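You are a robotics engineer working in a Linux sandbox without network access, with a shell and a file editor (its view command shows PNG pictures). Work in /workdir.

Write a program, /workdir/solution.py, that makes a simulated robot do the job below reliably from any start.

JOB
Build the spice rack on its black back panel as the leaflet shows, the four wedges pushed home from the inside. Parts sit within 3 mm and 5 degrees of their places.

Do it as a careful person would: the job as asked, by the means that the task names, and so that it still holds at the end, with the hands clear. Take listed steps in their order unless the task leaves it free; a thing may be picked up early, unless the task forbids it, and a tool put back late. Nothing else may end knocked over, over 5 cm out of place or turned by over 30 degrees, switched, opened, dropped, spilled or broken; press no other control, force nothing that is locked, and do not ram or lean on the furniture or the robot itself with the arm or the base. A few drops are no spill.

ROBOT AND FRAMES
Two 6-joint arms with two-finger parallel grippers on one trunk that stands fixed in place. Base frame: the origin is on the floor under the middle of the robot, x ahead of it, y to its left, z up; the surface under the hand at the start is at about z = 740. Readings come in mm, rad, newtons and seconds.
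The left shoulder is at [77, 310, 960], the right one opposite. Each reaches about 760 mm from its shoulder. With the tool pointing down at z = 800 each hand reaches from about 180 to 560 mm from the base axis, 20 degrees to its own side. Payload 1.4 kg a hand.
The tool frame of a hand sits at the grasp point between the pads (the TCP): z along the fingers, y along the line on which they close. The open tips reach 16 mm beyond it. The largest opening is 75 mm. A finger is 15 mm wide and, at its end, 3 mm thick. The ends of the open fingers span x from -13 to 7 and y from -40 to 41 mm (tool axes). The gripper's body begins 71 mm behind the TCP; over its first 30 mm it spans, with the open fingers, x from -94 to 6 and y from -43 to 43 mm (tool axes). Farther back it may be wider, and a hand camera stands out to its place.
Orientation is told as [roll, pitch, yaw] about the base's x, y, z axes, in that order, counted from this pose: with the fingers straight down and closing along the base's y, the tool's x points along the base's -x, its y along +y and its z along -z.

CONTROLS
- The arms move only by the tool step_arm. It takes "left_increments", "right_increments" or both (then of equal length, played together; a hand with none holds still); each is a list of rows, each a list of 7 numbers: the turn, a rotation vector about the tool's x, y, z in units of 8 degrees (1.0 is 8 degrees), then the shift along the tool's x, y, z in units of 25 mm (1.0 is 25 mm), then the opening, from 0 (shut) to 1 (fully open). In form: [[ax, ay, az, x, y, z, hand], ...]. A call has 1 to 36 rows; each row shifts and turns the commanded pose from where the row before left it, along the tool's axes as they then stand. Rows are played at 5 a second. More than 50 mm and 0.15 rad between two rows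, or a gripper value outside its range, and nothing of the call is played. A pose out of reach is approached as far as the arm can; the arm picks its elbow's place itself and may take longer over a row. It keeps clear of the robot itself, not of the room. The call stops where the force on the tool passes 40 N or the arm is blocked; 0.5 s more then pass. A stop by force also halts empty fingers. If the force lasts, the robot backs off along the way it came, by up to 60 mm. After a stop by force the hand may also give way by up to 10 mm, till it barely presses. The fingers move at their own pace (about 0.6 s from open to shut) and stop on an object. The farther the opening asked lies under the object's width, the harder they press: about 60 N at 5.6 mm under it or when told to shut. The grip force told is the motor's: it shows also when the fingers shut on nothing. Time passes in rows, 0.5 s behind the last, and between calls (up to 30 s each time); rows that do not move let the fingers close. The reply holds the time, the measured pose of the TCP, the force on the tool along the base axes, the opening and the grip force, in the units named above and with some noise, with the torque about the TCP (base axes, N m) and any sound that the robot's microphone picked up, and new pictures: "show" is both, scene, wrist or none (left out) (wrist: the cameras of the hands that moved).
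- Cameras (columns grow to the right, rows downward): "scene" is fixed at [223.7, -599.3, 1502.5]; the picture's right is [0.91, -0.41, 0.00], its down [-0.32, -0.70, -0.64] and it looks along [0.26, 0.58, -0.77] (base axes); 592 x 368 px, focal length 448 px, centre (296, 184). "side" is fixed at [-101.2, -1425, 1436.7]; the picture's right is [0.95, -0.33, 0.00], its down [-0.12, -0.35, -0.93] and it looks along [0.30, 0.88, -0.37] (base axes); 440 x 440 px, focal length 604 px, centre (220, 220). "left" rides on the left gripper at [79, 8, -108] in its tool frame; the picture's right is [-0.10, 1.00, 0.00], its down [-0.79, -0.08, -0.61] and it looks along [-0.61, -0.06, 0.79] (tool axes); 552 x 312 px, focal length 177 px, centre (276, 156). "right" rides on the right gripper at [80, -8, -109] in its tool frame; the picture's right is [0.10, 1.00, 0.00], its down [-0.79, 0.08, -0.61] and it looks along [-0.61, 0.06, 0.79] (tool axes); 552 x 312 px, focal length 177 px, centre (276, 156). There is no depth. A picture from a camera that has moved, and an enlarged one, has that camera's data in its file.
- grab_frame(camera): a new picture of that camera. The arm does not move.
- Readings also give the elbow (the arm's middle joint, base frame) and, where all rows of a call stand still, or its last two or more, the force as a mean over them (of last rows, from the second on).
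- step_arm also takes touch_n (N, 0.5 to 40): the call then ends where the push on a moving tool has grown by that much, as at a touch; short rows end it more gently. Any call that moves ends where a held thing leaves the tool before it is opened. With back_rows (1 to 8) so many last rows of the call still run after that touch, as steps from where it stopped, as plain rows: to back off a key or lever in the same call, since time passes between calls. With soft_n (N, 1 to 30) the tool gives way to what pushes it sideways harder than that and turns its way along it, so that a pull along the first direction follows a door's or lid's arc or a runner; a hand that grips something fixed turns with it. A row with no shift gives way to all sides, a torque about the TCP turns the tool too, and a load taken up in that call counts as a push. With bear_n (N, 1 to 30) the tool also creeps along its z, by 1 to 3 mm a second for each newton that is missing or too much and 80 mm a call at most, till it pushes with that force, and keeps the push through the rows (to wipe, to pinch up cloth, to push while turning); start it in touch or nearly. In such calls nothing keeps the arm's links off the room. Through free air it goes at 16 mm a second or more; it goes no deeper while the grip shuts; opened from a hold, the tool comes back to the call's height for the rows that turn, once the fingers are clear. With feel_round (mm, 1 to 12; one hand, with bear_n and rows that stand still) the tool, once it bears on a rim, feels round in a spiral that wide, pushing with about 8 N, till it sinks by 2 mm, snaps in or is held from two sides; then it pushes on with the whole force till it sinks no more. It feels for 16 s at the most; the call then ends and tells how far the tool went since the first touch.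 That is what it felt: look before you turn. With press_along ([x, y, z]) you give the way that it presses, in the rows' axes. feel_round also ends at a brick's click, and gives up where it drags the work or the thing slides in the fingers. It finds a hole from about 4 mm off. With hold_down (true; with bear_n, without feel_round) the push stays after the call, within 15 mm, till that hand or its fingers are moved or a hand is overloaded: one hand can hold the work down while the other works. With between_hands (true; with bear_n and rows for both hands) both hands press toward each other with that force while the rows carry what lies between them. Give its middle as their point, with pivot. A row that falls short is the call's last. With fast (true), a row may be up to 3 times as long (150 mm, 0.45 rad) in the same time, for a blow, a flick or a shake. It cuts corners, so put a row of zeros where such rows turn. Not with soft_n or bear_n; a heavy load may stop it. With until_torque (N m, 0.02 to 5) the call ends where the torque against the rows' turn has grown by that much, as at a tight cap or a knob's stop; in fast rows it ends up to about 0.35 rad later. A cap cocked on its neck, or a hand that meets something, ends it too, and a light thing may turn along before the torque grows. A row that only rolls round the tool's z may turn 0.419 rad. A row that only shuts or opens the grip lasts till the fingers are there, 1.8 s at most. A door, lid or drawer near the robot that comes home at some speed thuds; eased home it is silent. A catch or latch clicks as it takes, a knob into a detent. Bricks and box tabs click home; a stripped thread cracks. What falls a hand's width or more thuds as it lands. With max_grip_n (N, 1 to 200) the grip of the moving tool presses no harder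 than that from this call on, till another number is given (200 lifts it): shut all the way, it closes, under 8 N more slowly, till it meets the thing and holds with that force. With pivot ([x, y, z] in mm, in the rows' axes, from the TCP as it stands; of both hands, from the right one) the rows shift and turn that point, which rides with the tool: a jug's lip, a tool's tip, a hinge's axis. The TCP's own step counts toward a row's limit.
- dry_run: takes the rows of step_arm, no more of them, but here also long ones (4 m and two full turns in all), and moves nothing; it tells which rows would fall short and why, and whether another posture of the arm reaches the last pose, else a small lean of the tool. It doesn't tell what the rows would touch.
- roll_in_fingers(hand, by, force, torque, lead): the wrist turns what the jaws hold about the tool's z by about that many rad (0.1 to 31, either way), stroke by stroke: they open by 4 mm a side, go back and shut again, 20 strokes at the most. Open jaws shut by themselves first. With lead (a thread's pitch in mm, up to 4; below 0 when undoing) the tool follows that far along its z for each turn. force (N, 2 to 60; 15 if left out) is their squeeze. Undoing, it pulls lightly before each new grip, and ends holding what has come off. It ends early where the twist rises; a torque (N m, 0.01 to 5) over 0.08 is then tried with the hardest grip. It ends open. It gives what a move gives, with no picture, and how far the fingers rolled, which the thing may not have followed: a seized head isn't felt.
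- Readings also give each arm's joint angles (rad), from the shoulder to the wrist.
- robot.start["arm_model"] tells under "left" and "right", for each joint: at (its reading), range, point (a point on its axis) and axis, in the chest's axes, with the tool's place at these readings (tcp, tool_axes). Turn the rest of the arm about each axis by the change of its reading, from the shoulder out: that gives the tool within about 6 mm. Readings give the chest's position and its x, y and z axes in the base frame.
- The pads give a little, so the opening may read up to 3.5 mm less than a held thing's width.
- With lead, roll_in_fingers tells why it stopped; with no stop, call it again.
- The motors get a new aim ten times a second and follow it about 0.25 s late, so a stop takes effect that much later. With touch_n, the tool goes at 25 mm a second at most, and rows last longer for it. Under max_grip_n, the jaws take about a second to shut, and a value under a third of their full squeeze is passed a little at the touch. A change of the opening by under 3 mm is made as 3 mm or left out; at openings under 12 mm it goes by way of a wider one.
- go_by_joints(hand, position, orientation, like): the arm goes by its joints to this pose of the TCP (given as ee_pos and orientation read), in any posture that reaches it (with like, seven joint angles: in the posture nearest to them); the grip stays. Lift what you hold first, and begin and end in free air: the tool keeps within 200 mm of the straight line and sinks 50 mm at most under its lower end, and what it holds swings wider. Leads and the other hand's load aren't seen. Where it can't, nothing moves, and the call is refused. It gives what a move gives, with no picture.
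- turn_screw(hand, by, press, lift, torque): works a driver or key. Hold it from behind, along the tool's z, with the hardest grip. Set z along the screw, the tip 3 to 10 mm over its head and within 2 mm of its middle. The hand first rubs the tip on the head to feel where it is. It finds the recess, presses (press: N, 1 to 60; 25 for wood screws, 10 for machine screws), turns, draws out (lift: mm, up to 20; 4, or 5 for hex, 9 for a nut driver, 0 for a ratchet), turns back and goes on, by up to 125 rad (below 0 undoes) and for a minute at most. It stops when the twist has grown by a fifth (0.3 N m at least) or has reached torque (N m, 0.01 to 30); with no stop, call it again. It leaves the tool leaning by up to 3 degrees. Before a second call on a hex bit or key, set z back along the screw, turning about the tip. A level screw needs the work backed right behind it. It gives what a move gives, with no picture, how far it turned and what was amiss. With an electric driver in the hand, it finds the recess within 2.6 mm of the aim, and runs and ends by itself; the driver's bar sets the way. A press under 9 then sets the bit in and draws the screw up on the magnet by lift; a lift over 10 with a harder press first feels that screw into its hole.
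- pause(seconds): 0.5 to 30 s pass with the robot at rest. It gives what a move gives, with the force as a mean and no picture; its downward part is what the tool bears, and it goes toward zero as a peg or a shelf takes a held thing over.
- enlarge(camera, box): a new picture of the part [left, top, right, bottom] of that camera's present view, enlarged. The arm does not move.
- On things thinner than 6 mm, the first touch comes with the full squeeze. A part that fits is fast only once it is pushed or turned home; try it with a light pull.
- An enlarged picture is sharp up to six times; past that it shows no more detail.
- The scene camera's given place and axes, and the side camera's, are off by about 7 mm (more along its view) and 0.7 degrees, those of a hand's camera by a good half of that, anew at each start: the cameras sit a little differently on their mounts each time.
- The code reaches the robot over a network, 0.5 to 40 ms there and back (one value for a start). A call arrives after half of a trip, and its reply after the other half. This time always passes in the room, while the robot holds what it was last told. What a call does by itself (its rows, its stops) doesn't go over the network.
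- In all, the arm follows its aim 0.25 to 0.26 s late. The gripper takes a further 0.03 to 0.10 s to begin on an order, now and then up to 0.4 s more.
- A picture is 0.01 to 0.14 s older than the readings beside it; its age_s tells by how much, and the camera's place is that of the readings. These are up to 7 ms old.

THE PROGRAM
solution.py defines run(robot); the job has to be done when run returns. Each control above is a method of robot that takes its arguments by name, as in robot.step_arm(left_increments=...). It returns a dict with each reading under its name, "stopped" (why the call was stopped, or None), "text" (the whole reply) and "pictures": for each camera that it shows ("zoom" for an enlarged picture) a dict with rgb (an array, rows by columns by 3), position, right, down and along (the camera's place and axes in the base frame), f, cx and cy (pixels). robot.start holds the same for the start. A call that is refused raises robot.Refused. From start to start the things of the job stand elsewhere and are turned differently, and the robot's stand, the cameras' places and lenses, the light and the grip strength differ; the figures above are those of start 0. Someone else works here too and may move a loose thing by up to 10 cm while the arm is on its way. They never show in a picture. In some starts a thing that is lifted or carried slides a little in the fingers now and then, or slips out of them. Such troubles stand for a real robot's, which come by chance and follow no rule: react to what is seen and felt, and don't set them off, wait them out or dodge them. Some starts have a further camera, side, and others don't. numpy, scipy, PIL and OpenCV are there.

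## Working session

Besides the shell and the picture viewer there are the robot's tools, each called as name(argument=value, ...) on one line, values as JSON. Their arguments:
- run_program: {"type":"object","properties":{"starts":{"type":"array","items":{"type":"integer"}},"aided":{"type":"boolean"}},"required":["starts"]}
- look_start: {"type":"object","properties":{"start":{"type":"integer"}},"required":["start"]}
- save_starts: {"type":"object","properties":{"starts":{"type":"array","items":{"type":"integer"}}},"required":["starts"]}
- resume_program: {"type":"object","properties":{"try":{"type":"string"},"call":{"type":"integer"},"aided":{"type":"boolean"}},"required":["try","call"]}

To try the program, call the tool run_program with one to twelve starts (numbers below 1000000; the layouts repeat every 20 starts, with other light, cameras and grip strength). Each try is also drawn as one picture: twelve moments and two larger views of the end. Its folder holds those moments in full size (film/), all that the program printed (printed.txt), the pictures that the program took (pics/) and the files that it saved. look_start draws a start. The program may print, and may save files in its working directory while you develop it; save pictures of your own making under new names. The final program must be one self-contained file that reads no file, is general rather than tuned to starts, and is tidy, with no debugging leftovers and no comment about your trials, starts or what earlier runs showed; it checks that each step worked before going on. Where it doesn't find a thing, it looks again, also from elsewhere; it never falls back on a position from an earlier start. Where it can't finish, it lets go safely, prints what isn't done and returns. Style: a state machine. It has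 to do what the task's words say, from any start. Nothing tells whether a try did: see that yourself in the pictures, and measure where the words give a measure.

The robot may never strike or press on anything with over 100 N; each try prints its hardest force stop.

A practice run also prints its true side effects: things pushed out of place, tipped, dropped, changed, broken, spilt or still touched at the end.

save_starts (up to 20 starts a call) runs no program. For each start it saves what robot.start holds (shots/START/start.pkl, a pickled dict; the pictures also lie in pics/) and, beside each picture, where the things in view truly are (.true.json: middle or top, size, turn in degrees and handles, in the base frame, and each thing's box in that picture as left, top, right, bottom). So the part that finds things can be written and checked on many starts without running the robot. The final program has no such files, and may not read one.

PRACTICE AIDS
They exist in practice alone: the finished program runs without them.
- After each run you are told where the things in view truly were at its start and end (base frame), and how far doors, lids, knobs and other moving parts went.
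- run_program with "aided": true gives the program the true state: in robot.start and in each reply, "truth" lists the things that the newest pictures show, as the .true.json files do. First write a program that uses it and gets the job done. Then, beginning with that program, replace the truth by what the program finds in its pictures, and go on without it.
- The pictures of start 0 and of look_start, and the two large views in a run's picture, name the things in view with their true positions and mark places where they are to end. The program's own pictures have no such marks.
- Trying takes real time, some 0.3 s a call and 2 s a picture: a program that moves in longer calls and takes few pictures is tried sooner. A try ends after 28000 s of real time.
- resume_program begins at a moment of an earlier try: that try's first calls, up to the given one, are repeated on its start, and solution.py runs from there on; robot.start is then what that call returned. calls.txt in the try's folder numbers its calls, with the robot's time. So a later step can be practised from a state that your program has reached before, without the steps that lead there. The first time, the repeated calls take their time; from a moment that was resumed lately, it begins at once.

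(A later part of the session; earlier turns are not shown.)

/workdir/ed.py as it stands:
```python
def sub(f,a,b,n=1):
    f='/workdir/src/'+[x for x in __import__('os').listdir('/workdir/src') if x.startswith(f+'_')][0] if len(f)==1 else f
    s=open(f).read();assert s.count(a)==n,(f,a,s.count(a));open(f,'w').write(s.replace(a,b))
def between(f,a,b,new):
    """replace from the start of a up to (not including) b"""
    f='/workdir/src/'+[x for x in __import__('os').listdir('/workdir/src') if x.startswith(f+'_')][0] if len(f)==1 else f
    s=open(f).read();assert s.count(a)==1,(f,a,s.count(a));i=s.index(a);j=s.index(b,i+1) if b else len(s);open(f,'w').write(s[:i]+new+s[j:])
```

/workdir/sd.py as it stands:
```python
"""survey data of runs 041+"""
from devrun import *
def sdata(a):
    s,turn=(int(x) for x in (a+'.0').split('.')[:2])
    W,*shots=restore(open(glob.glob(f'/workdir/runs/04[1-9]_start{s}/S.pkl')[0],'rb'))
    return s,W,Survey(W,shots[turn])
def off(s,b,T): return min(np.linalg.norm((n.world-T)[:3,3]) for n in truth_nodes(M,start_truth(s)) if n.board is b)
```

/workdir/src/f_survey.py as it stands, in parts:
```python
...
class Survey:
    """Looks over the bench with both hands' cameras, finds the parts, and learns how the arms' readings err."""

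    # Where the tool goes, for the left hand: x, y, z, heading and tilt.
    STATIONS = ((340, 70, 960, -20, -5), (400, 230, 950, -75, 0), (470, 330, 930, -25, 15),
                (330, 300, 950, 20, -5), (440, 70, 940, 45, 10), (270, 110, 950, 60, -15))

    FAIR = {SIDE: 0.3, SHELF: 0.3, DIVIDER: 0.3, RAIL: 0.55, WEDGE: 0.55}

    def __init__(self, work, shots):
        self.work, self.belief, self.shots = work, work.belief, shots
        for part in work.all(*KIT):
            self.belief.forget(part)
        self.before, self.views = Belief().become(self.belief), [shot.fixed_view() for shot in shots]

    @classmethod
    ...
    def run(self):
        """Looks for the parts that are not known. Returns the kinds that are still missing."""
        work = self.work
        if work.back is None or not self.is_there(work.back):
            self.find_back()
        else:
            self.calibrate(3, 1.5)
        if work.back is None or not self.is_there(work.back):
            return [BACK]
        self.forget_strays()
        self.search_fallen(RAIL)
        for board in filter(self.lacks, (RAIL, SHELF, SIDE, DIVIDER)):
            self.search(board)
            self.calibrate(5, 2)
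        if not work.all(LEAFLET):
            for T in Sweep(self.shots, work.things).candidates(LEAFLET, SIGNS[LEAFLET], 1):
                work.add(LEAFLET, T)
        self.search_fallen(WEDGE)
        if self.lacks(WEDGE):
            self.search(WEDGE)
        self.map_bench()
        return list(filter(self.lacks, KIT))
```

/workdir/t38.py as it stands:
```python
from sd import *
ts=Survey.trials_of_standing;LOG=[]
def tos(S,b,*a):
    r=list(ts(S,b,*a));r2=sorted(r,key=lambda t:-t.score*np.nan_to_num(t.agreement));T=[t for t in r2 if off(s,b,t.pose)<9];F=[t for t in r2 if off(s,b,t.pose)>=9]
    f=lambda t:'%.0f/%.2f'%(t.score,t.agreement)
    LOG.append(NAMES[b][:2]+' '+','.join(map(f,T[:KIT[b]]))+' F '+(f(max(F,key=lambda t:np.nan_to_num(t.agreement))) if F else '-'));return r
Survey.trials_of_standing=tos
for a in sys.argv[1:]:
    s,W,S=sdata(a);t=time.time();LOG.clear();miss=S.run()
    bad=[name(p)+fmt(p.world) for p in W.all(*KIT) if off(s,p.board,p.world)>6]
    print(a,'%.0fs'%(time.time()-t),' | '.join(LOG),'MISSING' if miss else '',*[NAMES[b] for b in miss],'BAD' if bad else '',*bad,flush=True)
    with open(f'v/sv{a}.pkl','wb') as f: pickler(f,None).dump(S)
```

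```bash
cd /workdir; sed -n 1,330p src/g_job.py
```

```text
# ---------------------------------------------------------------- the joints of the rack

# The leading edge's offset from its place, the part's tilt, and the force to push with.
Stroke = collections.namedtuple("Stroke", "offset tilt force", defaults=[(0, 0, 0), (0, 0, 0)])

# A run-up to a pose just short of a touch, which is aimed by eye to within the slack; the pushes that follow;
# and for each end of the leading edge how near its place these have to bring it.
Stage = collections.namedtuple("Stage", "run_up aim slack pushes depths")


def straight_in(aim, way, slack, pushes, depths):
    return Stage(aim._replace(offset=np.subtract(aim.offset, 12 * np.array(way))), aim, slack, pushes, depths)


def home(force, ends):
    return Stage(None, None, None, [Stroke((0, 0, 0), force=force)], [1.5] * ends)


def swaying(stroke, force):
    return [stroke._replace(force=np.add(stroke.force, way * np.array(force))) for way in (1, -1, 0)]


class Fitting:
    """How a part is worked into its place, in the axes of that place. A leading edge of the part goes in first,
    with the part tilted; a push to the side then finds the wall of the hole, and the part is straightened.
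    The whole can be mirrored. A part that slides in over a bed first feels the bed's height."""

    def __init__(self, entry, way, sway, ends, mirrors, stages, bed=None):
        self.entry, self.way, self.sway, self.ends = shift(*entry), np.array(way), sway, np.array(ends, float)
        self.mirrors, self.stages, self.bed = [np.array(m) for m in mirrors], stages, bed

    def pose(self, mirror, stroke):
        """The part's pose relative to its place."""
        R = (rot("x", stroke.tilt[0]) @ rot("y", stroke.tilt[1]) @ rot("z", stroke.tilt[2]))[:3, :3] * np.outer(mirror, mirror)
        lead = self.ends[0] * mirror
        return pose(lead + stroke.offset * mirror, R) @ shift(*-lead)

    def misses(self, mirror, wanted, actual):
        """For each end of the leading edge, the way from where it is to where it should be."""
        return apply(wanted, self.ends * mirror) - apply(actual, self.ends * mirror)

    def stage_at(self, mirror, actual):
        """The number of the first stage that a part at this pose has not passed."""
        misses = self.misses(mirror, np.eye(4), actual)
        astray = np.abs(misses[:, self.way == 0]).max(1) > 4
        passed = [(np.isinf(s.depths) | (misses @ self.way < s.depths) & ~astray).all() for s in self.stages]
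        return (passed + [False]).index(False)

    def play(self, scale=1.0):
        """Covariance of a part that is in its place, but perhaps not quite home."""
        return spread(0.2 + 2 * np.abs(self.way), [0.3, 0.8, 0.2]) * scale ** 2


DOWNWARD, OUTWARD = (0, 0, -1), (1, 0, 0)


def halving_joint(half_span, entry):
    return Fitting((0, 0, entry), DOWNWARD, (2, 0, 0), [(half_span, 0, -30), (-half_span, 0, -30)], [(1, 1, 1)], [
        straight_in(Stroke((0, 0, 63)), DOWNWARD, (0.6, 0.6, 1.3), [Stroke((0, 0, 53))], (56.5, 56.5)),
        straight_in(Stroke((0, 0, 33)), DOWNWARD, (0.6, 1.0, 1.3), [Stroke((0, 0, 24))], (27.5, 27.5)),
        home((0, 0, -4), 2)])


FITTINGS = {
    SIDE: Fitting((0, 0, 38), DOWNWARD, (0, 1.5, 0), [(-60, 6, -49), (69, 6, -49)], [(1, 1, 1), (1, -1, 1)], [
        straight_in(Stroke((0, -1.6, 14), (-11, 0, 0)), DOWNWARD, (0.5, 0.6, 1.2), [
            Stroke((0, -1.6, 9.6), (-11, 0, 0)),
            Stroke((0, 0, 9), (-11, 0, 0), (0, 1.8, 0)),
            Stroke((0, 0, 5.5), (-5, 0, 0), (0, 1.2, 0))], (8.3, 8.3)),
        home((0, 0, -4), 2)]),
    SHELF: halving_joint(SIDE_X, 104),
    DIVIDER: halving_joint(45, 84),
    RAIL: Fitting((0, 0, 50), DOWNWARD, (2.2, 0, 0), [(106, 0, -4.5), (-106, 0, -4.5)], [(1, 1, 1), (-1, 1, 1)], [
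        straight_in(Stroke((1.8, 0, 29), (0, 9, 0)), DOWNWARD, [(0.7, 1.0, 1.2), (2, 2, 4)], [
            Stroke((1.8, 0, 23.7), (0, 9, 0)),
            Stroke((0, 0, 23), (0, 9, 0), (-1.8, 0, 0)),
            Stroke((0, 0, 21.5), (0, 4.5, 0), (-0.8, 0, 0))], (24.5, np.inf)),
        Stage(Stroke((0, 0, 21.5), (0, 4.5, 0)), Stroke((0, 0, 21.5), (0, 2.3, 0)), [(2, 2, 2), (0.6, 1.3, 1.5)],
              swaying(Stroke((0, 0, 22.5), (0, 0.2, 0)), (2.2, 0, 0)) + [Stroke((0, 0, 22.5), (0, -0.9, 0))], (25.5, 24.3)),
        home((0, 0, -4), 2)]),
    WEDGE: Fitting((-42, 0, 26), OUTWARD, (0, 1.5, 0), [(23, 4.5, -11)], [(1, 1, 1), (1, -1, 1)], [
        straight_in(Stroke((-34, -2, 1.4), (0, 3, -12)), OUTWARD, (2, 0.8, 0.55), [
            Stroke((-28, -2, 1.4), (0, 3, -12)),
            Stroke((-27.5, 0, 1.4), (0, 3, -12), (0.4, 1.3, 0)),
            Stroke((-24, 0, 1), (0, 2, -4), (0.8, 0.8, 0)),
            Stroke((-17, 0, 0.6), (0, 1, 0), (1, 0, 0))], [24.5]),
        home((2.5, 0, 0), 1)], bed=Stroke((-40, -2, 0), (0, 5, -12))),
}


class Slot:
    """A place on the back panel, the ways round that a part may sit in it, and the part that sits there."""

    def __init__(self, board, place, turns=(0,)):
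        self.board, self.places = board, [place @ rot("z", turn) for turn in turns]
        self.part, self.place, self.pressings = None, None, 0

    def is_home(self):
        if self.part is None:
            return False
        misses = FITTINGS[self.board].misses(1, self.place, self.part.local)
        return np.linalg.norm(misses, axis=1).max() < 1.8


def leaflet_order():
    return ([Slot(SIDE, shift(x, 0, 43.5) @ rot("z", 90)) for x in (-SIDE_X, SIDE_X)]
            + [Slot(SHELF, shift(0, y, 36), (0, 180)) for y in SHELF_Y]
            + [Slot(DIVIDER, shift(0, np.mean(SHELF_Y), 36), (90, -90))]
            + [Slot(RAIL, shift(0, y, 70.5), (0, 180)) for y in RAIL_Y]
            + [Slot(WEDGE, rot("z", turn) @ shift(SIDE_X + 1, way * y, 86)) for turn, way in ((0, 1), (180, -1)) for y in RAIL_Y])


class Errand:
    """One move of one part with one grasp: into a slot, given the place in it, or else to a pose on the bench."""

    def __init__(self, cost, hands, costs, part, target, slot=None):
        self.choice = np.unravel_index(costs.argmin(), costs.shape)
        self.cost, self.hand, self.grasp = cost, hands[self.choice[0]], GRASPS[part.board][self.choice[1]]
        self.part, self.target, self.slot = part, target, slot
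        self.fitting, self.mirror, self.trim = FITTINGS.get(part.board), None, np.eye(4)
        self.stage, self.jams = None, 0


# ---------------------------------------------------------------- choosing what to do

class Planner:
    """Knows which part sits where, and chooses the next errand."""

    def __init__(self, work):
        self.work, self.hands, self.slots = work, work.hands, leaflet_order()
        self.stopovers, self.bad_spots = collections.Counter(), []
        self.distrust = {board: np.zeros((2, len(choices))) for board, choices in GRASPS.items()}

    @property
    def back(self):
        return self.work.back

    def mounted(self):
        return [slot.part for slot in self.slots if slot.part]

    def loose(self, *boards):
        return [t for t in self.work.standing(*self.mounted()) if t.board in boards]

    def open_slots(self):
        """The slots that the leaflet's present step has still to fill."""
        empty = [slot for slot in self.slots if not slot.part]
        return [slot for slot in empty if slot.board is empty[0].board]

    def forget(self, part):
        self.work.remove(part)
        for slot in self.slots:
            slot.part = None if slot.part is part else slot.part

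    def adopt_mounted(self):
        """Counts a part that was found anew as mounted if it sticks in an open slot."""
        for slot in self.open_slots():
            for part, place in itertools.product(self.loose(slot.board), slot.places):
                off = inv(self.back.world @ place) @ part.world
                if not slot.part and FITTINGS[slot.board].stage_at(1, off) > 0 and np.all(np.array(gap(off, np.eye(4))) < (30, 15)):
                    part.attach(self.back)
                    slot.part, slot.place = part, place

    def building_site(self):
        """Where the back panel should lie so that both hands reach every joint: the farther aside, the nearer."""
        def best_x(y):
            return 428 - abs(y) / 2

        T = self.back.world
        square = 90 * np.sign(yaw_of(T))
        fixed = self.work.obstacles(self.back, *self.loose(RAIL, WEDGE))
        if -45 < T[0, 3] - best_x(T[1, 3]) < 15 and abs(yaw_of(T) - square) < 10 and fixed.room_for(BACK, T) > 6:
            return T
        sites = [shift(best_x(y), y, T[2, 3]) @ rot("z", square) for y in range(-120, 121, 4)]
        return max(sites, key=lambda S: min(fixed.room_for(BACK, S), 40) - 0.05 * abs(S[1, 3]))

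    def way_to(self, site):
        """Poses for the back panel on its way to the site, turning early or late as the holders allow."""
        T, fixed = self.back.world, self.work.obstacles(self.back, *self.loose(RAIL, WEDGE))
        steps, turn = np.linspace(0, 1, 13), wrap(yaw_of(site) - yaw_of(T))
        ways = [[shift(*(T[:3, 3] + s * (site - T)[:3, 3])) @ rot("z", yaw_of(T) + turn * s ** power) for s in steps]
                for power in (1, 0.5, 2)]
        return max(ways, key=lambda way: sum(min(fixed.room_for(BACK, S), 10) for S in way))

    def rack_before(self, board, site):
        """The rack as it will stand at the site when the turn of this kind of part has come."""
        earlier = itertools.takewhile(lambda slot: slot.board is not board, self.slots)
        return [Node(site, None, BACK)] + [Node(site @ s.places[0], None, s.board) for s in earlier]

    def placing_costs(self, slots, site, obstacles):
        """For each way of filling one of the slots: the slot, the place, and the costs for each hand and grasp.
        A wedge can be steered into its hole only while the hand's camera is on the side of its tip."""
        board = slots[0].board
        fine_work = np.array([np.inf if board is WEDGE and (g.tool[0, 0] < 0.5 or g.cost >= MAKESHIFT) else g.cost
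                              for g in GRASPS[board]])
        return [(slot, place, access(self.hands, board, site @ place, obstacles, fine_work, site @ place @ FITTINGS[board].entry))
                for slot in slots for place in slot.places]

    def taking_costs(self, part, obstacles):
        return access(self.hands, part.board, part.world, obstacles, self.distrust[part.board])

    def spots_for(self, part, keep_free=()):
        """Where a part can be put down: on the bench, or on the back panel while no shelf is on it."""
        spots = self.work.bench.spots(part.board, self.work.standing(part) + list(keep_free))
        if part.board is SIDE:
            obstacles = self.work.obstacles(part)
            poses = [self.back.world @ shift(x, 0, 55) @ rot("z", yaw) for x in (-20, 0, 20) for yaw in range(0, 360, 15)]
            spots += [(T, 0.5) for T in poses if obstacles.room_for(SIDE, T) > 25]
        return [(T, drawback + 6 * sum(np.all(np.array(gap(T, bad)) < (70, 50)) for bad in self.bad_spots)) for T, drawback in spots]

    def stopover_errand(self, part, taking, site, later, keep_free=(), last=True):
        """The move of a part to a spot from which it can be mounted among the later obstacles, or None.
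        If this need not be its last stopover, any spot will do where a hand that can mount it reaches it well."""
        placing = self.mounting_costs(part.board, site, last)
        return self.errand_to(self.spots_for(part, keep_free), np.eye(4), part, taking, placing, later)

    def mounting_costs(self, board, site, exact):
        """The cost of mounting such a board with each hand and grasp; or else, with each hand after a change of grasp."""
        slots = [slot for slot in self.slots if slot.board is board and not slot.part]
        rack = Obstacles(self.rack_before(board, site) + self.mounted())
        placing = np.min([costs for _, _, costs in self.placing_costs(slots, site, rack)], axis=0)
        plain = [grasp.cost if grasp.cost < MAKESHIFT else np.inf for grasp in GRASPS[board]]
        return placing if exact else placing.min(1, keepdims=True) + plain

    def errand_to(self, spots, release, part, taking, placing, later):
        cost, costs, T = stopover(self.hands, part.board, spots, release, taking, placing, self.work.obstacles(part), later)
        return None if T is None else Errand(cost + 2 + 4 * self.stopovers[part], self.hands, costs, part, T)

    def righting_errand(self, part, taking, site):
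        """The move that sets a fallen part right, or else lays it on a face from which it can be set right; or None."""
        board, later = part.board, self.work.obstacles(part)
        spots = self.spots_for(part, [Node(T, None, BACK) for T in self.way_to(site)])
        for_righting = np.tile(np.min([from_above(board, T) for T in RIGHTED[board]], axis=0), (2, 1))

        def letting_go(attitude, placing):
            settled, released = board.set_on(-board.size[2] / 2, flattened(attitude)), board.set_on(2.5 - board.size[2] / 2, attitude)
            return self.errand_to([(T @ settled, drawback) for T, drawback in spots], inv(settled) @ released, part, taking, placing, later)

        for attitudes, placing in ((RIGHTED[board], self.mounting_costs(board, site, False)), (ON_A_FACE[board], for_righting)):
            errands = [letting_go(attitude, placing) for attitude in attitudes]
            if any(errands):
                return min(filter(None, errands), key=lambda errand: errand.cost)
        return None

    def tidying_errand(self, site):
        """The next move for a rail or wedge that has fallen over, or None."""
        fallen = [part for part in self.loose(RAIL, WEDGE) if not is_upright(part) and self.stopovers[part] < 4]
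        errands = (self.righting_errand(part, self.taking_costs(part, self.work.obstacles(part)), site) for part in fallen)
        return next(filter(None, errands), None)

    def clearing_errand(self, site):
        """The move of a rail or wedge that is in the back panel's way, or that the rack would put out of reach."""
        way = self.way_to(site)
        for part in self.loose(RAIL, WEDGE):
            neighbours = [t for t in self.work.standing(part, self.back) if t.board in FIXTURES + (part.board,)]
            later = Obstacles(neighbours + self.rack_before(part.board, site), self.work.clutter)
            in_the_way = min(Obstacles([part]).room_for(BACK, T) for T in way) < 10 and site is not self.back.world
            if self.stopovers[part] < 2 and (in_the_way or self.taking_costs(part, later).min() > 7):
                errand = self.stopover_errand(part, self.taking_costs(part, self.work.obstacles(part)), site, later,
                                              [Node(T, None, BACK) for T in way])
                if errand:
                    return errand
        return None

    def drawing_errand(self, site):
        obstacles, costs = self.work.obstacles(self.back), self.distrust[BACK]
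        for T in self.way_to(site)[::6]:
            costs = access(self.hands, BACK, T, obstacles, costs, T)
        return Errand(costs.min(), self.hands, costs, self.back, site) if np.isfinite(costs.min()) else None

    def building_errand(self):
        """The easiest move that brings the leaflet's present step forward."""
        slots, site = self.open_slots(), self.back.world
        ways = self.placing_costs(slots, site, self.work.obstacles())
        taking = {part: self.taking_costs(part, self.work.obstacles(part)) for part in self.loose(slots[0].board)}
        errands = [Errand((taking[part] + placing).min(), self.hands, taking[part] + placing, part, place, slot)
                   for part in taking for slot, place, placing in ways]
        for last, part in itertools.product((True, False), sorted(taking, key=lambda p: taking[p].min())):
            least = taking[part].min() + min(costs.min() for _, _, costs in ways) + (4 if last else 20)
            if least < min(e.cost for e in errands):
                errands += filter(None, [self.stopover_errand(part, taking[part], site, self.work.obstacles(part), last=last)])
        best = min(errands, key=lambda e: e.cost, default=None)
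        if best is None or not np.isfinite(best.cost):
            raise Setback(f"no {NAMES[slots[0].board]} is in sight and in reach")
        return best

    def pressing_errand(self):
        """The grasp on a mounted part that is not quite home, or None."""
        for slot in self.slots:
            if slot.part and not slot.is_home() and slot.pressings < 2:
                slot.pressings += 1
                costs = self.placing_costs([slot], self.back.world, self.work.obstacles(slot.part))
                costs = next(c for _, place, c in costs if place is slot.place)
                if np.isfinite(costs.min()):
                    return Errand(costs.min(), self.hands, costs, slot.part, slot.place, slot)
        return None

    def riddance_errand(self, errand):
        """The move that gets the part of a failed errand out of the hand, or None."""
        taking = np.full_like(self.distrust[errand.part.board], np.inf)
        taking[errand.choice] = 0
        upright = self.stopover_errand(errand.part, taking, self.back.world, self.work.obstacles(), last=False)
        return upright or (self.righting_errand(errand.part, taking, self.back.world) if errand.part.board in RIGHTED else None)


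# ---------------------------------------------------------------- the job

class Job:
    """The state machine. Each state does one step and returns the next state."""

    MOST_STEPS, MOST_SETBACKS, MOST_JAMS, MOST_DRAWINGS, MOST_RIDDANCES = 320, 14, 6, 3, 2

    def __init__(self, robot):
        self.work = Workplace(robot)
        self.plan, self.hands, self.belief = Planner(self.work), self.work.hands, self.work.belief
        self.troubles = (Setback, robot.Refused, np.linalg.LinAlgError)
        self.errand, self.surveys, self.drawings, self.riddances, self.inspections = None, 0, 0, 0, 0

    def run(self):
        state, setbacks = self.prepare, 0
        for _ in range(self.MOST_STEPS):
            try:
                state = state()
            except self.troubles as trouble:
                print("Setback:", trouble)
                self.note(trouble)
                setbacks += 1
                state = self.recover if setbacks <= self.MOST_SETBACKS else None
            if state is None:
```

```bash
cd /workdir; sed -n 331,650p src/g_job.py
```

```text
                break
        self.finish()

    @property
    def back(self):
        return self.work.back

    def note(self, trouble):
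        """Makes the plan shun the grasp and the spot that were in use, and forget a part that has gone."""
        errand = self.errand
        if errand:
            self.plan.distrust[errand.part.board][errand.choice] += 2
            self.plan.bad_spots += [errand.target] if errand.hand.held and not errand.slot else []
        if isinstance(trouble, Lost) and trouble.part is not self.back:
            self.plan.forget(trouble.part)

    # -- finding things and choosing

    def prepare(self):
        """Finds how each camera sits on its hand, against another background if the fingers do not stand out."""
        for hand in self.hands:
            for heading in (-30, 30, 0):
                if self.work.find_mount(hand):
                    break
                self.work.travel(hand, shift(330, hand.side * 250, 960) @ rot("z", heading) @ DOWN)
        return self.survey

    def survey(self):
        self.surveys, self.errand = self.surveys + 1, None
        missing = Survey.go_round(self.work, self.surveys - 1).run()
        if BACK in missing or missing and self.surveys == 1:
            raise Setback(f"a {NAMES[missing[0]]} cannot be found")
        self.plan.adopt_mounted()
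        return self.choose

    def choose(self):
        plan = self.plan
        self.errand = plan.pressing_errand()
        if self.errand:
            return self.take_hold_again
        if not plan.open_slots():
            return self.inspect
        site = plan.building_site() if self.drawings < self.MOST_DRAWINGS else self.back.world
        self.errand = plan.tidying_errand(site)
        if self.errand:
            return self.pick_up
        if self.drawings < self.MOST_DRAWINGS:
            self.errand = plan.clearing_errand(site)
            if self.errand:
                return self.pick_up
            self.errand = None if site is self.back.world else plan.drawing_errand(site)
            if self.errand:
                return self.draw_back_near
            self.drawings = self.MOST_DRAWINGS
        self.errand = plan.building_errand()
        return self.pick_up

    # -- moving parts about

    def draw_back_near(self):
        """Pinches the back panel between a slot and its edge and slides it to the building site."""
        back, site, hand, grasp = self.back, self.errand.target, self.errand.hand, self.errand.grasp
        self.drawings += 1
        self.work.close_on(hand, back, grasp)
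        asked = back.world
        for _ in range(7):
            distance, angle = gap(back.world, site)
            if distance < 8 and angle < 3:
                break
            T = self.plan.way_to(site)[int(np.ceil(12 * min(1, 45 / distance, 9 / (angle + 0.01))))]
            lead = to_vector(inv(back.world) @ asked)
            asked = T @ from_vector(np.r_[lead[:3].clip(-20, 20), lead[3:].clip(-0.1, 0.1)])
            hand.glide(asked @ grasp.tool, speed=50)
            back.local = levelled(hand.pose @ inv(grasp.tool), site[2, 3])
            self.belief.put(back, on_bench(5, 3))
            if self.work.look([hand], [back])[back] != SEEN:
                break
        hand.glide(hand.pose)
        self.work.open_and_leave(hand)
        self.belief.widen(back, on_bench(2, 1.5))
        if self.work.look([hand], [back], slips={back: on_bench(10, 6)})[back] != SEEN:
            raise Lost(back)
        return self.choose

    def pick_up(self):
        errand = self.errand
        self.work.take(errand.hand, errand.part, errand.grasp)
        self.work.carry(errand.hand, LIFT @ errand.part.world, speed=50)
        return self.line_up if errand.slot else self.put_down

    def put_down(self):
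        self.plan.stopovers[self.errand.part] += 1
        self.work.put_down(self.errand.hand, self.errand.target)
        return self.choose

    # -- working a part into its place

    def place(self):
        return self.back.world @ self.errand.target @ self.errand.trim

    def rack(self):
        return [self.back] + self.plan.mounted()

    def pose_for(self, stroke):
        return self.place() @ self.errand.fitting.pose(self.errand.mirror, stroke)

    def misses(self, stroke):
        errand = self.errand
        return errand.fitting.misses(errand.mirror, errand.fitting.pose(errand.mirror, stroke), inv(self.place()) @ errand.part.world)

    def look_at_joint(self, play):
        """Looks at the held part and the rack, and returns the stage that the part has got to."""
        errand = self.errand
        self.belief.widen(self.back, on_bench(1.5 * play, 0.6 * play))
        verdicts = self.work.look_at_held(errand.hand, self.rack(), errand.fitting.ends, play)
        if verdicts.pop(errand.part) != SEEN:
            raise Setback(f"a {NAMES[errand.part.board]} cannot be made out in the fingers")
        if SEEN not in verdicts.values():
            raise Lost(self.back)
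        return errand.fitting.stage_at(errand.mirror, inv(self.place()) @ errand.part.world)

    def easiest_mirror(self):
        """The way of tilting the part that leaves the arm most room; after a jam, the other way if there is room."""
        errand, obstacles = self.errand, self.work.obstacles()
        hand, fitting = errand.hand, errand.fitting

        def ease(mirror):
            tool = self.place() @ fitting.pose(mirror, fitting.stages[0].pushes[0]) @ inv(errand.part.local)
            room = min(hand.postures([tool])[1][0], 0.3) + min(obstacles.clearance(tool, hand.width), 3) / 10
            return room - 0.2 * (mirror is errand.mirror and errand.jams % 2 == 0)
        return max(fitting.mirrors, key=ease)

    def line_up(self):
        """Brings the part before its place, and the other hand to where it can watch."""
        errand = self.errand
        hand, fitting, entry = errand.hand, errand.fitting, self.place() @ errand.fitting.entry
        errand.mirror, errand.stage = self.easiest_mirror(), None
        self.work.bring(hand, entry)
        if not fitting.bed:
            poses = [self.pose_for(fitting.stages[0].aim), entry, self.place()]
            tools = np.array(poses) @ inv(errand.part.local)
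            self.work.eyes = self.work.watch(hand, [*tools, tools[-1] @ HOVER], apply(poses[0], fitting.ends), entry[:3, 1])
        self.look_at_joint(1.5)
        errand.stage = 0
        return self.feel_bed if fitting.bed else self.insert

    def feel_bed(self):
        """Sets the part's leading edge on the bed that it is to slide over, and notes the height that it shows there."""
        errand = self.errand
        self.work.touch_down(errand.hand, self.pose_for(errand.fitting.bed))
        self.look_at_joint(0.5)
        errand.trim = errand.trim @ shift(z=-self.misses(errand.fitting.bed)[0, 2])
        return self.insert

    def home_in(self, stage):
        """Runs the held part up to a pose, again and again, until it is felt and seen to end in line.
        The joints stick in small moves, but a run from the same way ends in the same place."""
        hand = self.errand.hand
        for attempt in range(10):
            self.work.carry(hand, *[self.pose_for(stage.run_up)] * 2, self.pose_for(stage.aim), speed=30)
            slack = np.array(stage.slack) * (1 + attempt / 8)
            if (np.abs(self.misses(stage.aim)) < slack).all():
                self.look_at_joint(0.2)
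                if (np.abs(self.misses(stage.aim)) < 1.2 * slack).all():
                    break
            if hand.is_bearing():
                break
            hand.allow_for_lag(0.7 if attempt < 3 else 0.4)

    def push(self, strokes):
        """Plays the strokes, and returns the stage that the part has got to."""
        errand, axes = self.errand, self.place()[:3, :3]
        for stroke in strokes:
            T = self.pose_for(stroke)
            push = (axes @ (stroke.force * errand.mirror), apply(T, errand.fitting.ends.mean(0) * errand.mirror))
            self.work.carry(errand.hand, T, T, speed=35, pushes=[push] * 2)
        return self.look_at_joint(0.7)

    def insert(self):
        """Takes the part through one stage of its way in."""
        errand, fitting = self.errand, self.errand.fitting
        stage = fitting.stages[errand.stage]
        if stage.aim:
            self.home_in(stage)
        reached = self.push(stage.pushes)
        if reached <= errand.stage:
            last = stage.pushes[-1]
            reached = self.push(swaying(last._replace(force=np.multiply(last.force, 1.5)), fitting.sway))
        jammed, errand.stage = reached <= errand.stage, reached
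        if reached == len(fitting.stages):
            return self.release
        return self.back_off if jammed else self.insert

    def draw_back_to(self, distance):
        """Draws the part straight back until it is felt and seen to be that far from home."""
        errand, way = self.errand, self.errand.fitting.way
        for _ in range(6):
            left = distance - (self.misses(Stroke((0, 0, 0))) @ way).min()
            if left < 3:
                return
            now = inv(self.place()) @ errand.part.world
            self.work.carry(errand.hand, *[self.place() @ shift(*-min(left, 25) * way) @ now] * 2, speed=40)
            self.look_at_joint(0.7)
            errand.hand.allow_for_lag(0.5)
        raise Setback(f"a {NAMES[errand.part.board]} does not come back out")

    def back_off(self):
        """After a jam: tries the stage again, the first one from afar. A part that is nearly home is let go."""
        errand, fitting = self.errand, self.errand.fitting
        errand.jams += 1
        if not fitting.stages[errand.stage].aim:
            return self.release if errand.jams >= 3 else self.insert
        if errand.jams >= self.MOST_JAMS:
            raise Setback(f"a {NAMES[errand.part.board]} does not go in")
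        if errand.stage > 0:
            return self.insert
        self.draw_back_to(-fitting.entry[:3, 3] @ fitting.way)
        return self.line_up

    def check_seats(self, slots, points):
        """Looks how the slots' parts sit. Those that are home count as exactly there."""
        for slot in slots:
            self.belief.put(slot.part, FITTINGS[slot.board].play())
        slips = {slot.part: FITTINGS[slot.board].play(3) for slot in slots}
        verdicts = self.work.look(self.work.eyes, self.rack(), self.work.close_ups(self.back, points), slips)
        for slot in slots:
            if slot.is_home():
                slot.part.local = slot.place
                self.belief.put(slot.part, SEATED)
        return verdicts

    def release(self):
        """Lets the part go and looks whether it sits in its place."""
        errand = self.errand
        hand, part, slot, way = errand.hand, errand.part, errand.slot, errand.fitting.way
        short = shift(*-way * max(0, (self.misses(Stroke((0, 0, 0))) @ way).mean()))
        self.work.carry(hand, self.place() @ short)
        slot.part, slot.place = part, errand.target
        self.work.let_go(hand, slot.place @ short, self.back, SEATED)
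        self.belief.widen(self.back, on_bench(3, 1.5))
        if self.check_seats([slot], apply(slot.place, errand.fitting.ends))[part] == MISSING:
            raise Lost(part)
        return self.choose

    def take_hold_again(self):
        """Grips a mounted part that is not quite home."""
        errand = self.errand
        self.work.take(errand.hand, errand.part, errand.grasp)
        errand.slot.part, errand.mirror = None, errand.fitting.mirrors[0]
        errand.stage = min(self.look_at_joint(1.0), len(errand.fitting.stages) - 1)
        return self.insert if errand.stage else self.back_off

    # -- checking, recovering and ending

    def inspect(self):
        """Looks at the whole rack, with each hand from its own end, and goes by the mean of both looks."""
        work, slots, looks = self.work, self.plan.slots, []
        self.inspections += 1
        for hand in self.hands:
            work.make_way_for(hand)
            end = SIDE_X * np.sign(hand.side * self.back.world[1, 0])
            points = np.array([(end, y, 80) for y in RAIL_Y])
            work.eyes = work.watch(work.other(hand), [work.other(hand).pose], apply(self.back.world, points), self.back.world[:3, 1])
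            self.belief.widen(self.back, on_bench(2, 1))
            verdicts = self.check_seats(slots, points)
            looks.append([(verdicts[slot.part], slot.part.local) for slot in slots])
        for slot, (one, first), (other, second) in zip(slots, *looks):
            if one == other == MISSING and slot.board is WEDGE:
                raise Lost(slot.part)
            slot.part.local = between(first, second, [0.5])[0]
        return None if all(slot.is_home() for slot in slots) or self.inspections >= 3 else self.choose

    def recover(self):
        """Frees the hands, and then has the bench looked over."""
        for hand in self.hands:
            if hand.held and hand.is_holding():
                self.riddances += 1
                if self.riddances <= self.MOST_RIDDANCES:
                    return self.set_aside
                hand.lower_until_touch()
            if hand.held:
                part, hand.held = hand.held, None
                self.plan.forget(part)
            if hand.grasp:
                self.work.open_and_leave(hand)
        self.riddances = 0
        return self.survey

    def set_aside(self):
        """Takes the held part out of the rack and puts it down where it can be taken afresh."""
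        errand, fitting = self.errand, self.errand.fitting
        if errand.stage is not None:
            errand.stage = None
            self.draw_back_to(-fitting.entry[:3, 3] @ fitting.way)
        self.work.make_way_for(errand.hand)
        self.errand = self.plan.riddance_errand(errand)
        if self.errand is None:
            self.errand, errand.jams = errand, 0
            return self.line_up if errand.slot else self.put_down
        self.put_down()
        return self.recover

    def finish(self):
        """Lets go of what is still held, on whatever is below it, clears the hands away and tells what is not done."""
        for hand in self.hands:
            with contextlib.suppress(*self.troubles):
                if hand.held:
                    hand.lower_until_touch()
            with contextlib.suppress(*self.troubles):
                hand.held = None
                if hand.grasp:
                    self.work.open_and_leave(hand)
        for hand in self.hands * 2:
            with contextlib.suppress(*self.troubles):
                self.work.park(hand)
        undone = collections.Counter(NAMES[slot.board] for slot in self.plan.slots if not slot.is_home())
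        print("Not done: " + ", ".join(f"{n} x {name}" for name, n in undone.items()) if undone else "The spice rack is built.")
```

```bash
cd /workdir; export OMP_NUM_THREADS=1 OPENBLAS_NUM_THREADS=1
python3 - <<'E'
from ed import *
sub('f','for board in filter(self.lacks, (RAIL, SHELF, SIDE, DIVIDER)):','for board in filter(self.lacks, 2 * (SHELF, SIDE, RAIL, DIVIDER)):')
sub('f','FAIR = {SIDE: 0.3, SHELF: 0.3, DIVIDER: 0.3, RAIL: 0.55, WEDGE: 0.55}','FAIR = {SIDE: 0.4, SHELF: 0.4, DIVIDER: 0.48, RAIL: 0.55, WEDGE: 0.55}')
E
(timeout 560 python3 t38.py 144 144.1 138 138.1 135 137 200 201 > v/o1.txt 2>&1 &) ; timeout 560 python3 t38.py 202 203 204 205 206 207 135.1 137.1 > v/o2.txt 2>&1; sleep 5; cat v/o1.txt v/o2.txt
```

```text
144 24s sh  F 804/0.62 | si 969/0.65,809/0.52 F 495/0.23 | ra 828/0.92,682/0.75 F 310/0.20 | di 349/0.69 F 178/0.32 | we 269/0.89,233/0.93,184/0.92,144/0.83 F 49/0.41  BAD divider(502.3 259.4 776.1 | -0.0 0.0 -0.3) wedge(640.0 -187.0 751.0 | 0.0 -0.0 171.2) wedge(662.4 331.6 751.1 | -0.0 -0.0 7.0)
144.1 27s sh 863/0.71,683/0.66 F 117/0.24 | si 1289/0.68,1016/0.56 F 408/0.24 | ra 947/0.88,705/0.79 F 299/0.28 | di 402/0.74 F 162/0.35 | we 277/0.90,211/0.89,218/0.84,155/0.85 F 38/0.18  
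138 26s sh 985/0.69,844/0.64 F 149/0.36 | si 1156/0.61,799/0.55 F 198/0.43 | ra 846/0.90,884/0.82 F 308/0.24 | di 350/0.70 F 182/0.29 | we 282/0.89,275/0.90,182/0.88 F 31/0.45 MISSING wedge 
138.1 26s sh 954/0.69,677/0.62 F 120/0.31 | si 1396/0.63,1132/0.57 F 171/0.38 | ra 876/0.94,769/0.90 F 283/0.24 | di 462/0.79 F 91/0.43 | we 283/0.90,261/0.93,136/0.87,109/0.94 F 64/0.45  
135 24s sh 853/0.69,862/0.62 F 261/0.41 | si 1123/0.64,840/0.55 F 330/0.21 | ra 912/0.83,675/0.86 F 282/0.26 | di 312/0.63 F 155/0.27 | we 344/0.88,280/0.96,286/0.85,106/0.79 F 17/0.41  
137 23s sh 981/0.69,793/0.69 F 119/0.34 | si 1470/0.75,1095/0.60 F 431/0.22 | ra 675/0.82,439/0.76 F 208/0.27 | di 360/0.74 F 180/0.38 | we 202/0.88,157/0.97,142/0.86,94/0.87 F 38/0.89  
200 24s sh 957/0.79,944/0.72 F 248/0.37 | si 1065/0.72,876/0.65 F 331/0.22 | ra 954/0.90,764/0.90 F 196/0.29 | di 327/0.81 F 188/0.33 | we 280/0.97,212/0.96,166/0.94,162/0.95 F 37/0.59  
201 25s sh 981/0.81,847/0.71 F 244/0.28 | si 1261/0.69,930/0.63 F 159/0.30 | ra 971/0.94,825/0.91 F 270/0.33 | di 365/0.79 F 168/0.33 | we 354/0.94,188/0.96,160/0.91,151/0.90 F 55/0.32  
202 24s sh 899/0.66,824/0.68 F 210/0.28 | si 1080/0.63,791/0.59 F 317/0.18 | ra 817/0.86,780/0.87 F 177/0.27 | di 296/0.66 F 140/0.23 | we 199/0.89,171/0.90,170/0.89,98/0.81 F 67/0.35  
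203 26s sh 978/0.74,841/0.67 F 300/0.27 | si 1147/0.63,852/0.58 F 345/0.20 | ra 808/0.89,591/0.73 F 172/0.25 | di 369/0.67 F 171/0.28 | we 273/0.90,178/0.95,179/0.88,143/0.91 F 20/0.46  
204 24s sh 957/0.71,910/0.72 F 262/0.31 | si 1138/0.75,921/0.58 F 356/0.20 | ra 881/0.91,765/0.86 F 238/0.26 | di 330/0.63 F 181/0.30 | we 271/0.89,220/0.91,197/0.92,156/0.88 F 47/0.43  
205 25s sh 944/0.72,875/0.72 F 179/0.17 | si 874/0.71,639/0.46 F 349/0.20 | ra 971/0.94,735/0.91 F 174/0.25 | di 280/0.62 F 168/0.28 | we 270/0.88,212/0.92,176/0.94,138/0.88 F 71/0.59  
206 24s sh 883/0.68,748/0.62 F 112/0.30 | si 1210/0.60,959/0.56 F 300/0.54 | ra 743/0.89,713/0.86 F 329/0.23 | di 375/0.76 F 109/0.43 | we 359/0.98,233/0.94,191/0.95,138/0.84 F 28/0.43  
207 23s sh 644/0.62,610/0.52 F 285/0.26 | si 1075/0.74,816/0.57 F 330/0.20 | ra 910/0.80,496/0.80 F 170/0.26 | di 310/0.65 F 184/0.32 | we 292/0.91,256/0.86,150/0.90,158/0.81 F 52/0.41  
135.1 24s sh 925/0.72,744/0.66 F 214/0.28 | si 1187/0.61,1016/0.60 F 461/0.21 | ra 810/0.78,632/0.90 F 130/0.23 | di 405/0.77 F 157/0.30 | we 351/0.94,295/0.86,259/0.92,98/0.81 F 44/0.41  
137.1 24s sh 1189/0.79,1030/0.80 F 289/0.27 | si 1513/0.72,1104/0.62 F 639/0.27 | ra 855/0.91,778/0.96 F 237/0.33 | di 372/0.79 F 220/0.42 | we 274/0.96,241/0.94,167/0.96,116/0.96 F 34/0.79  
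```

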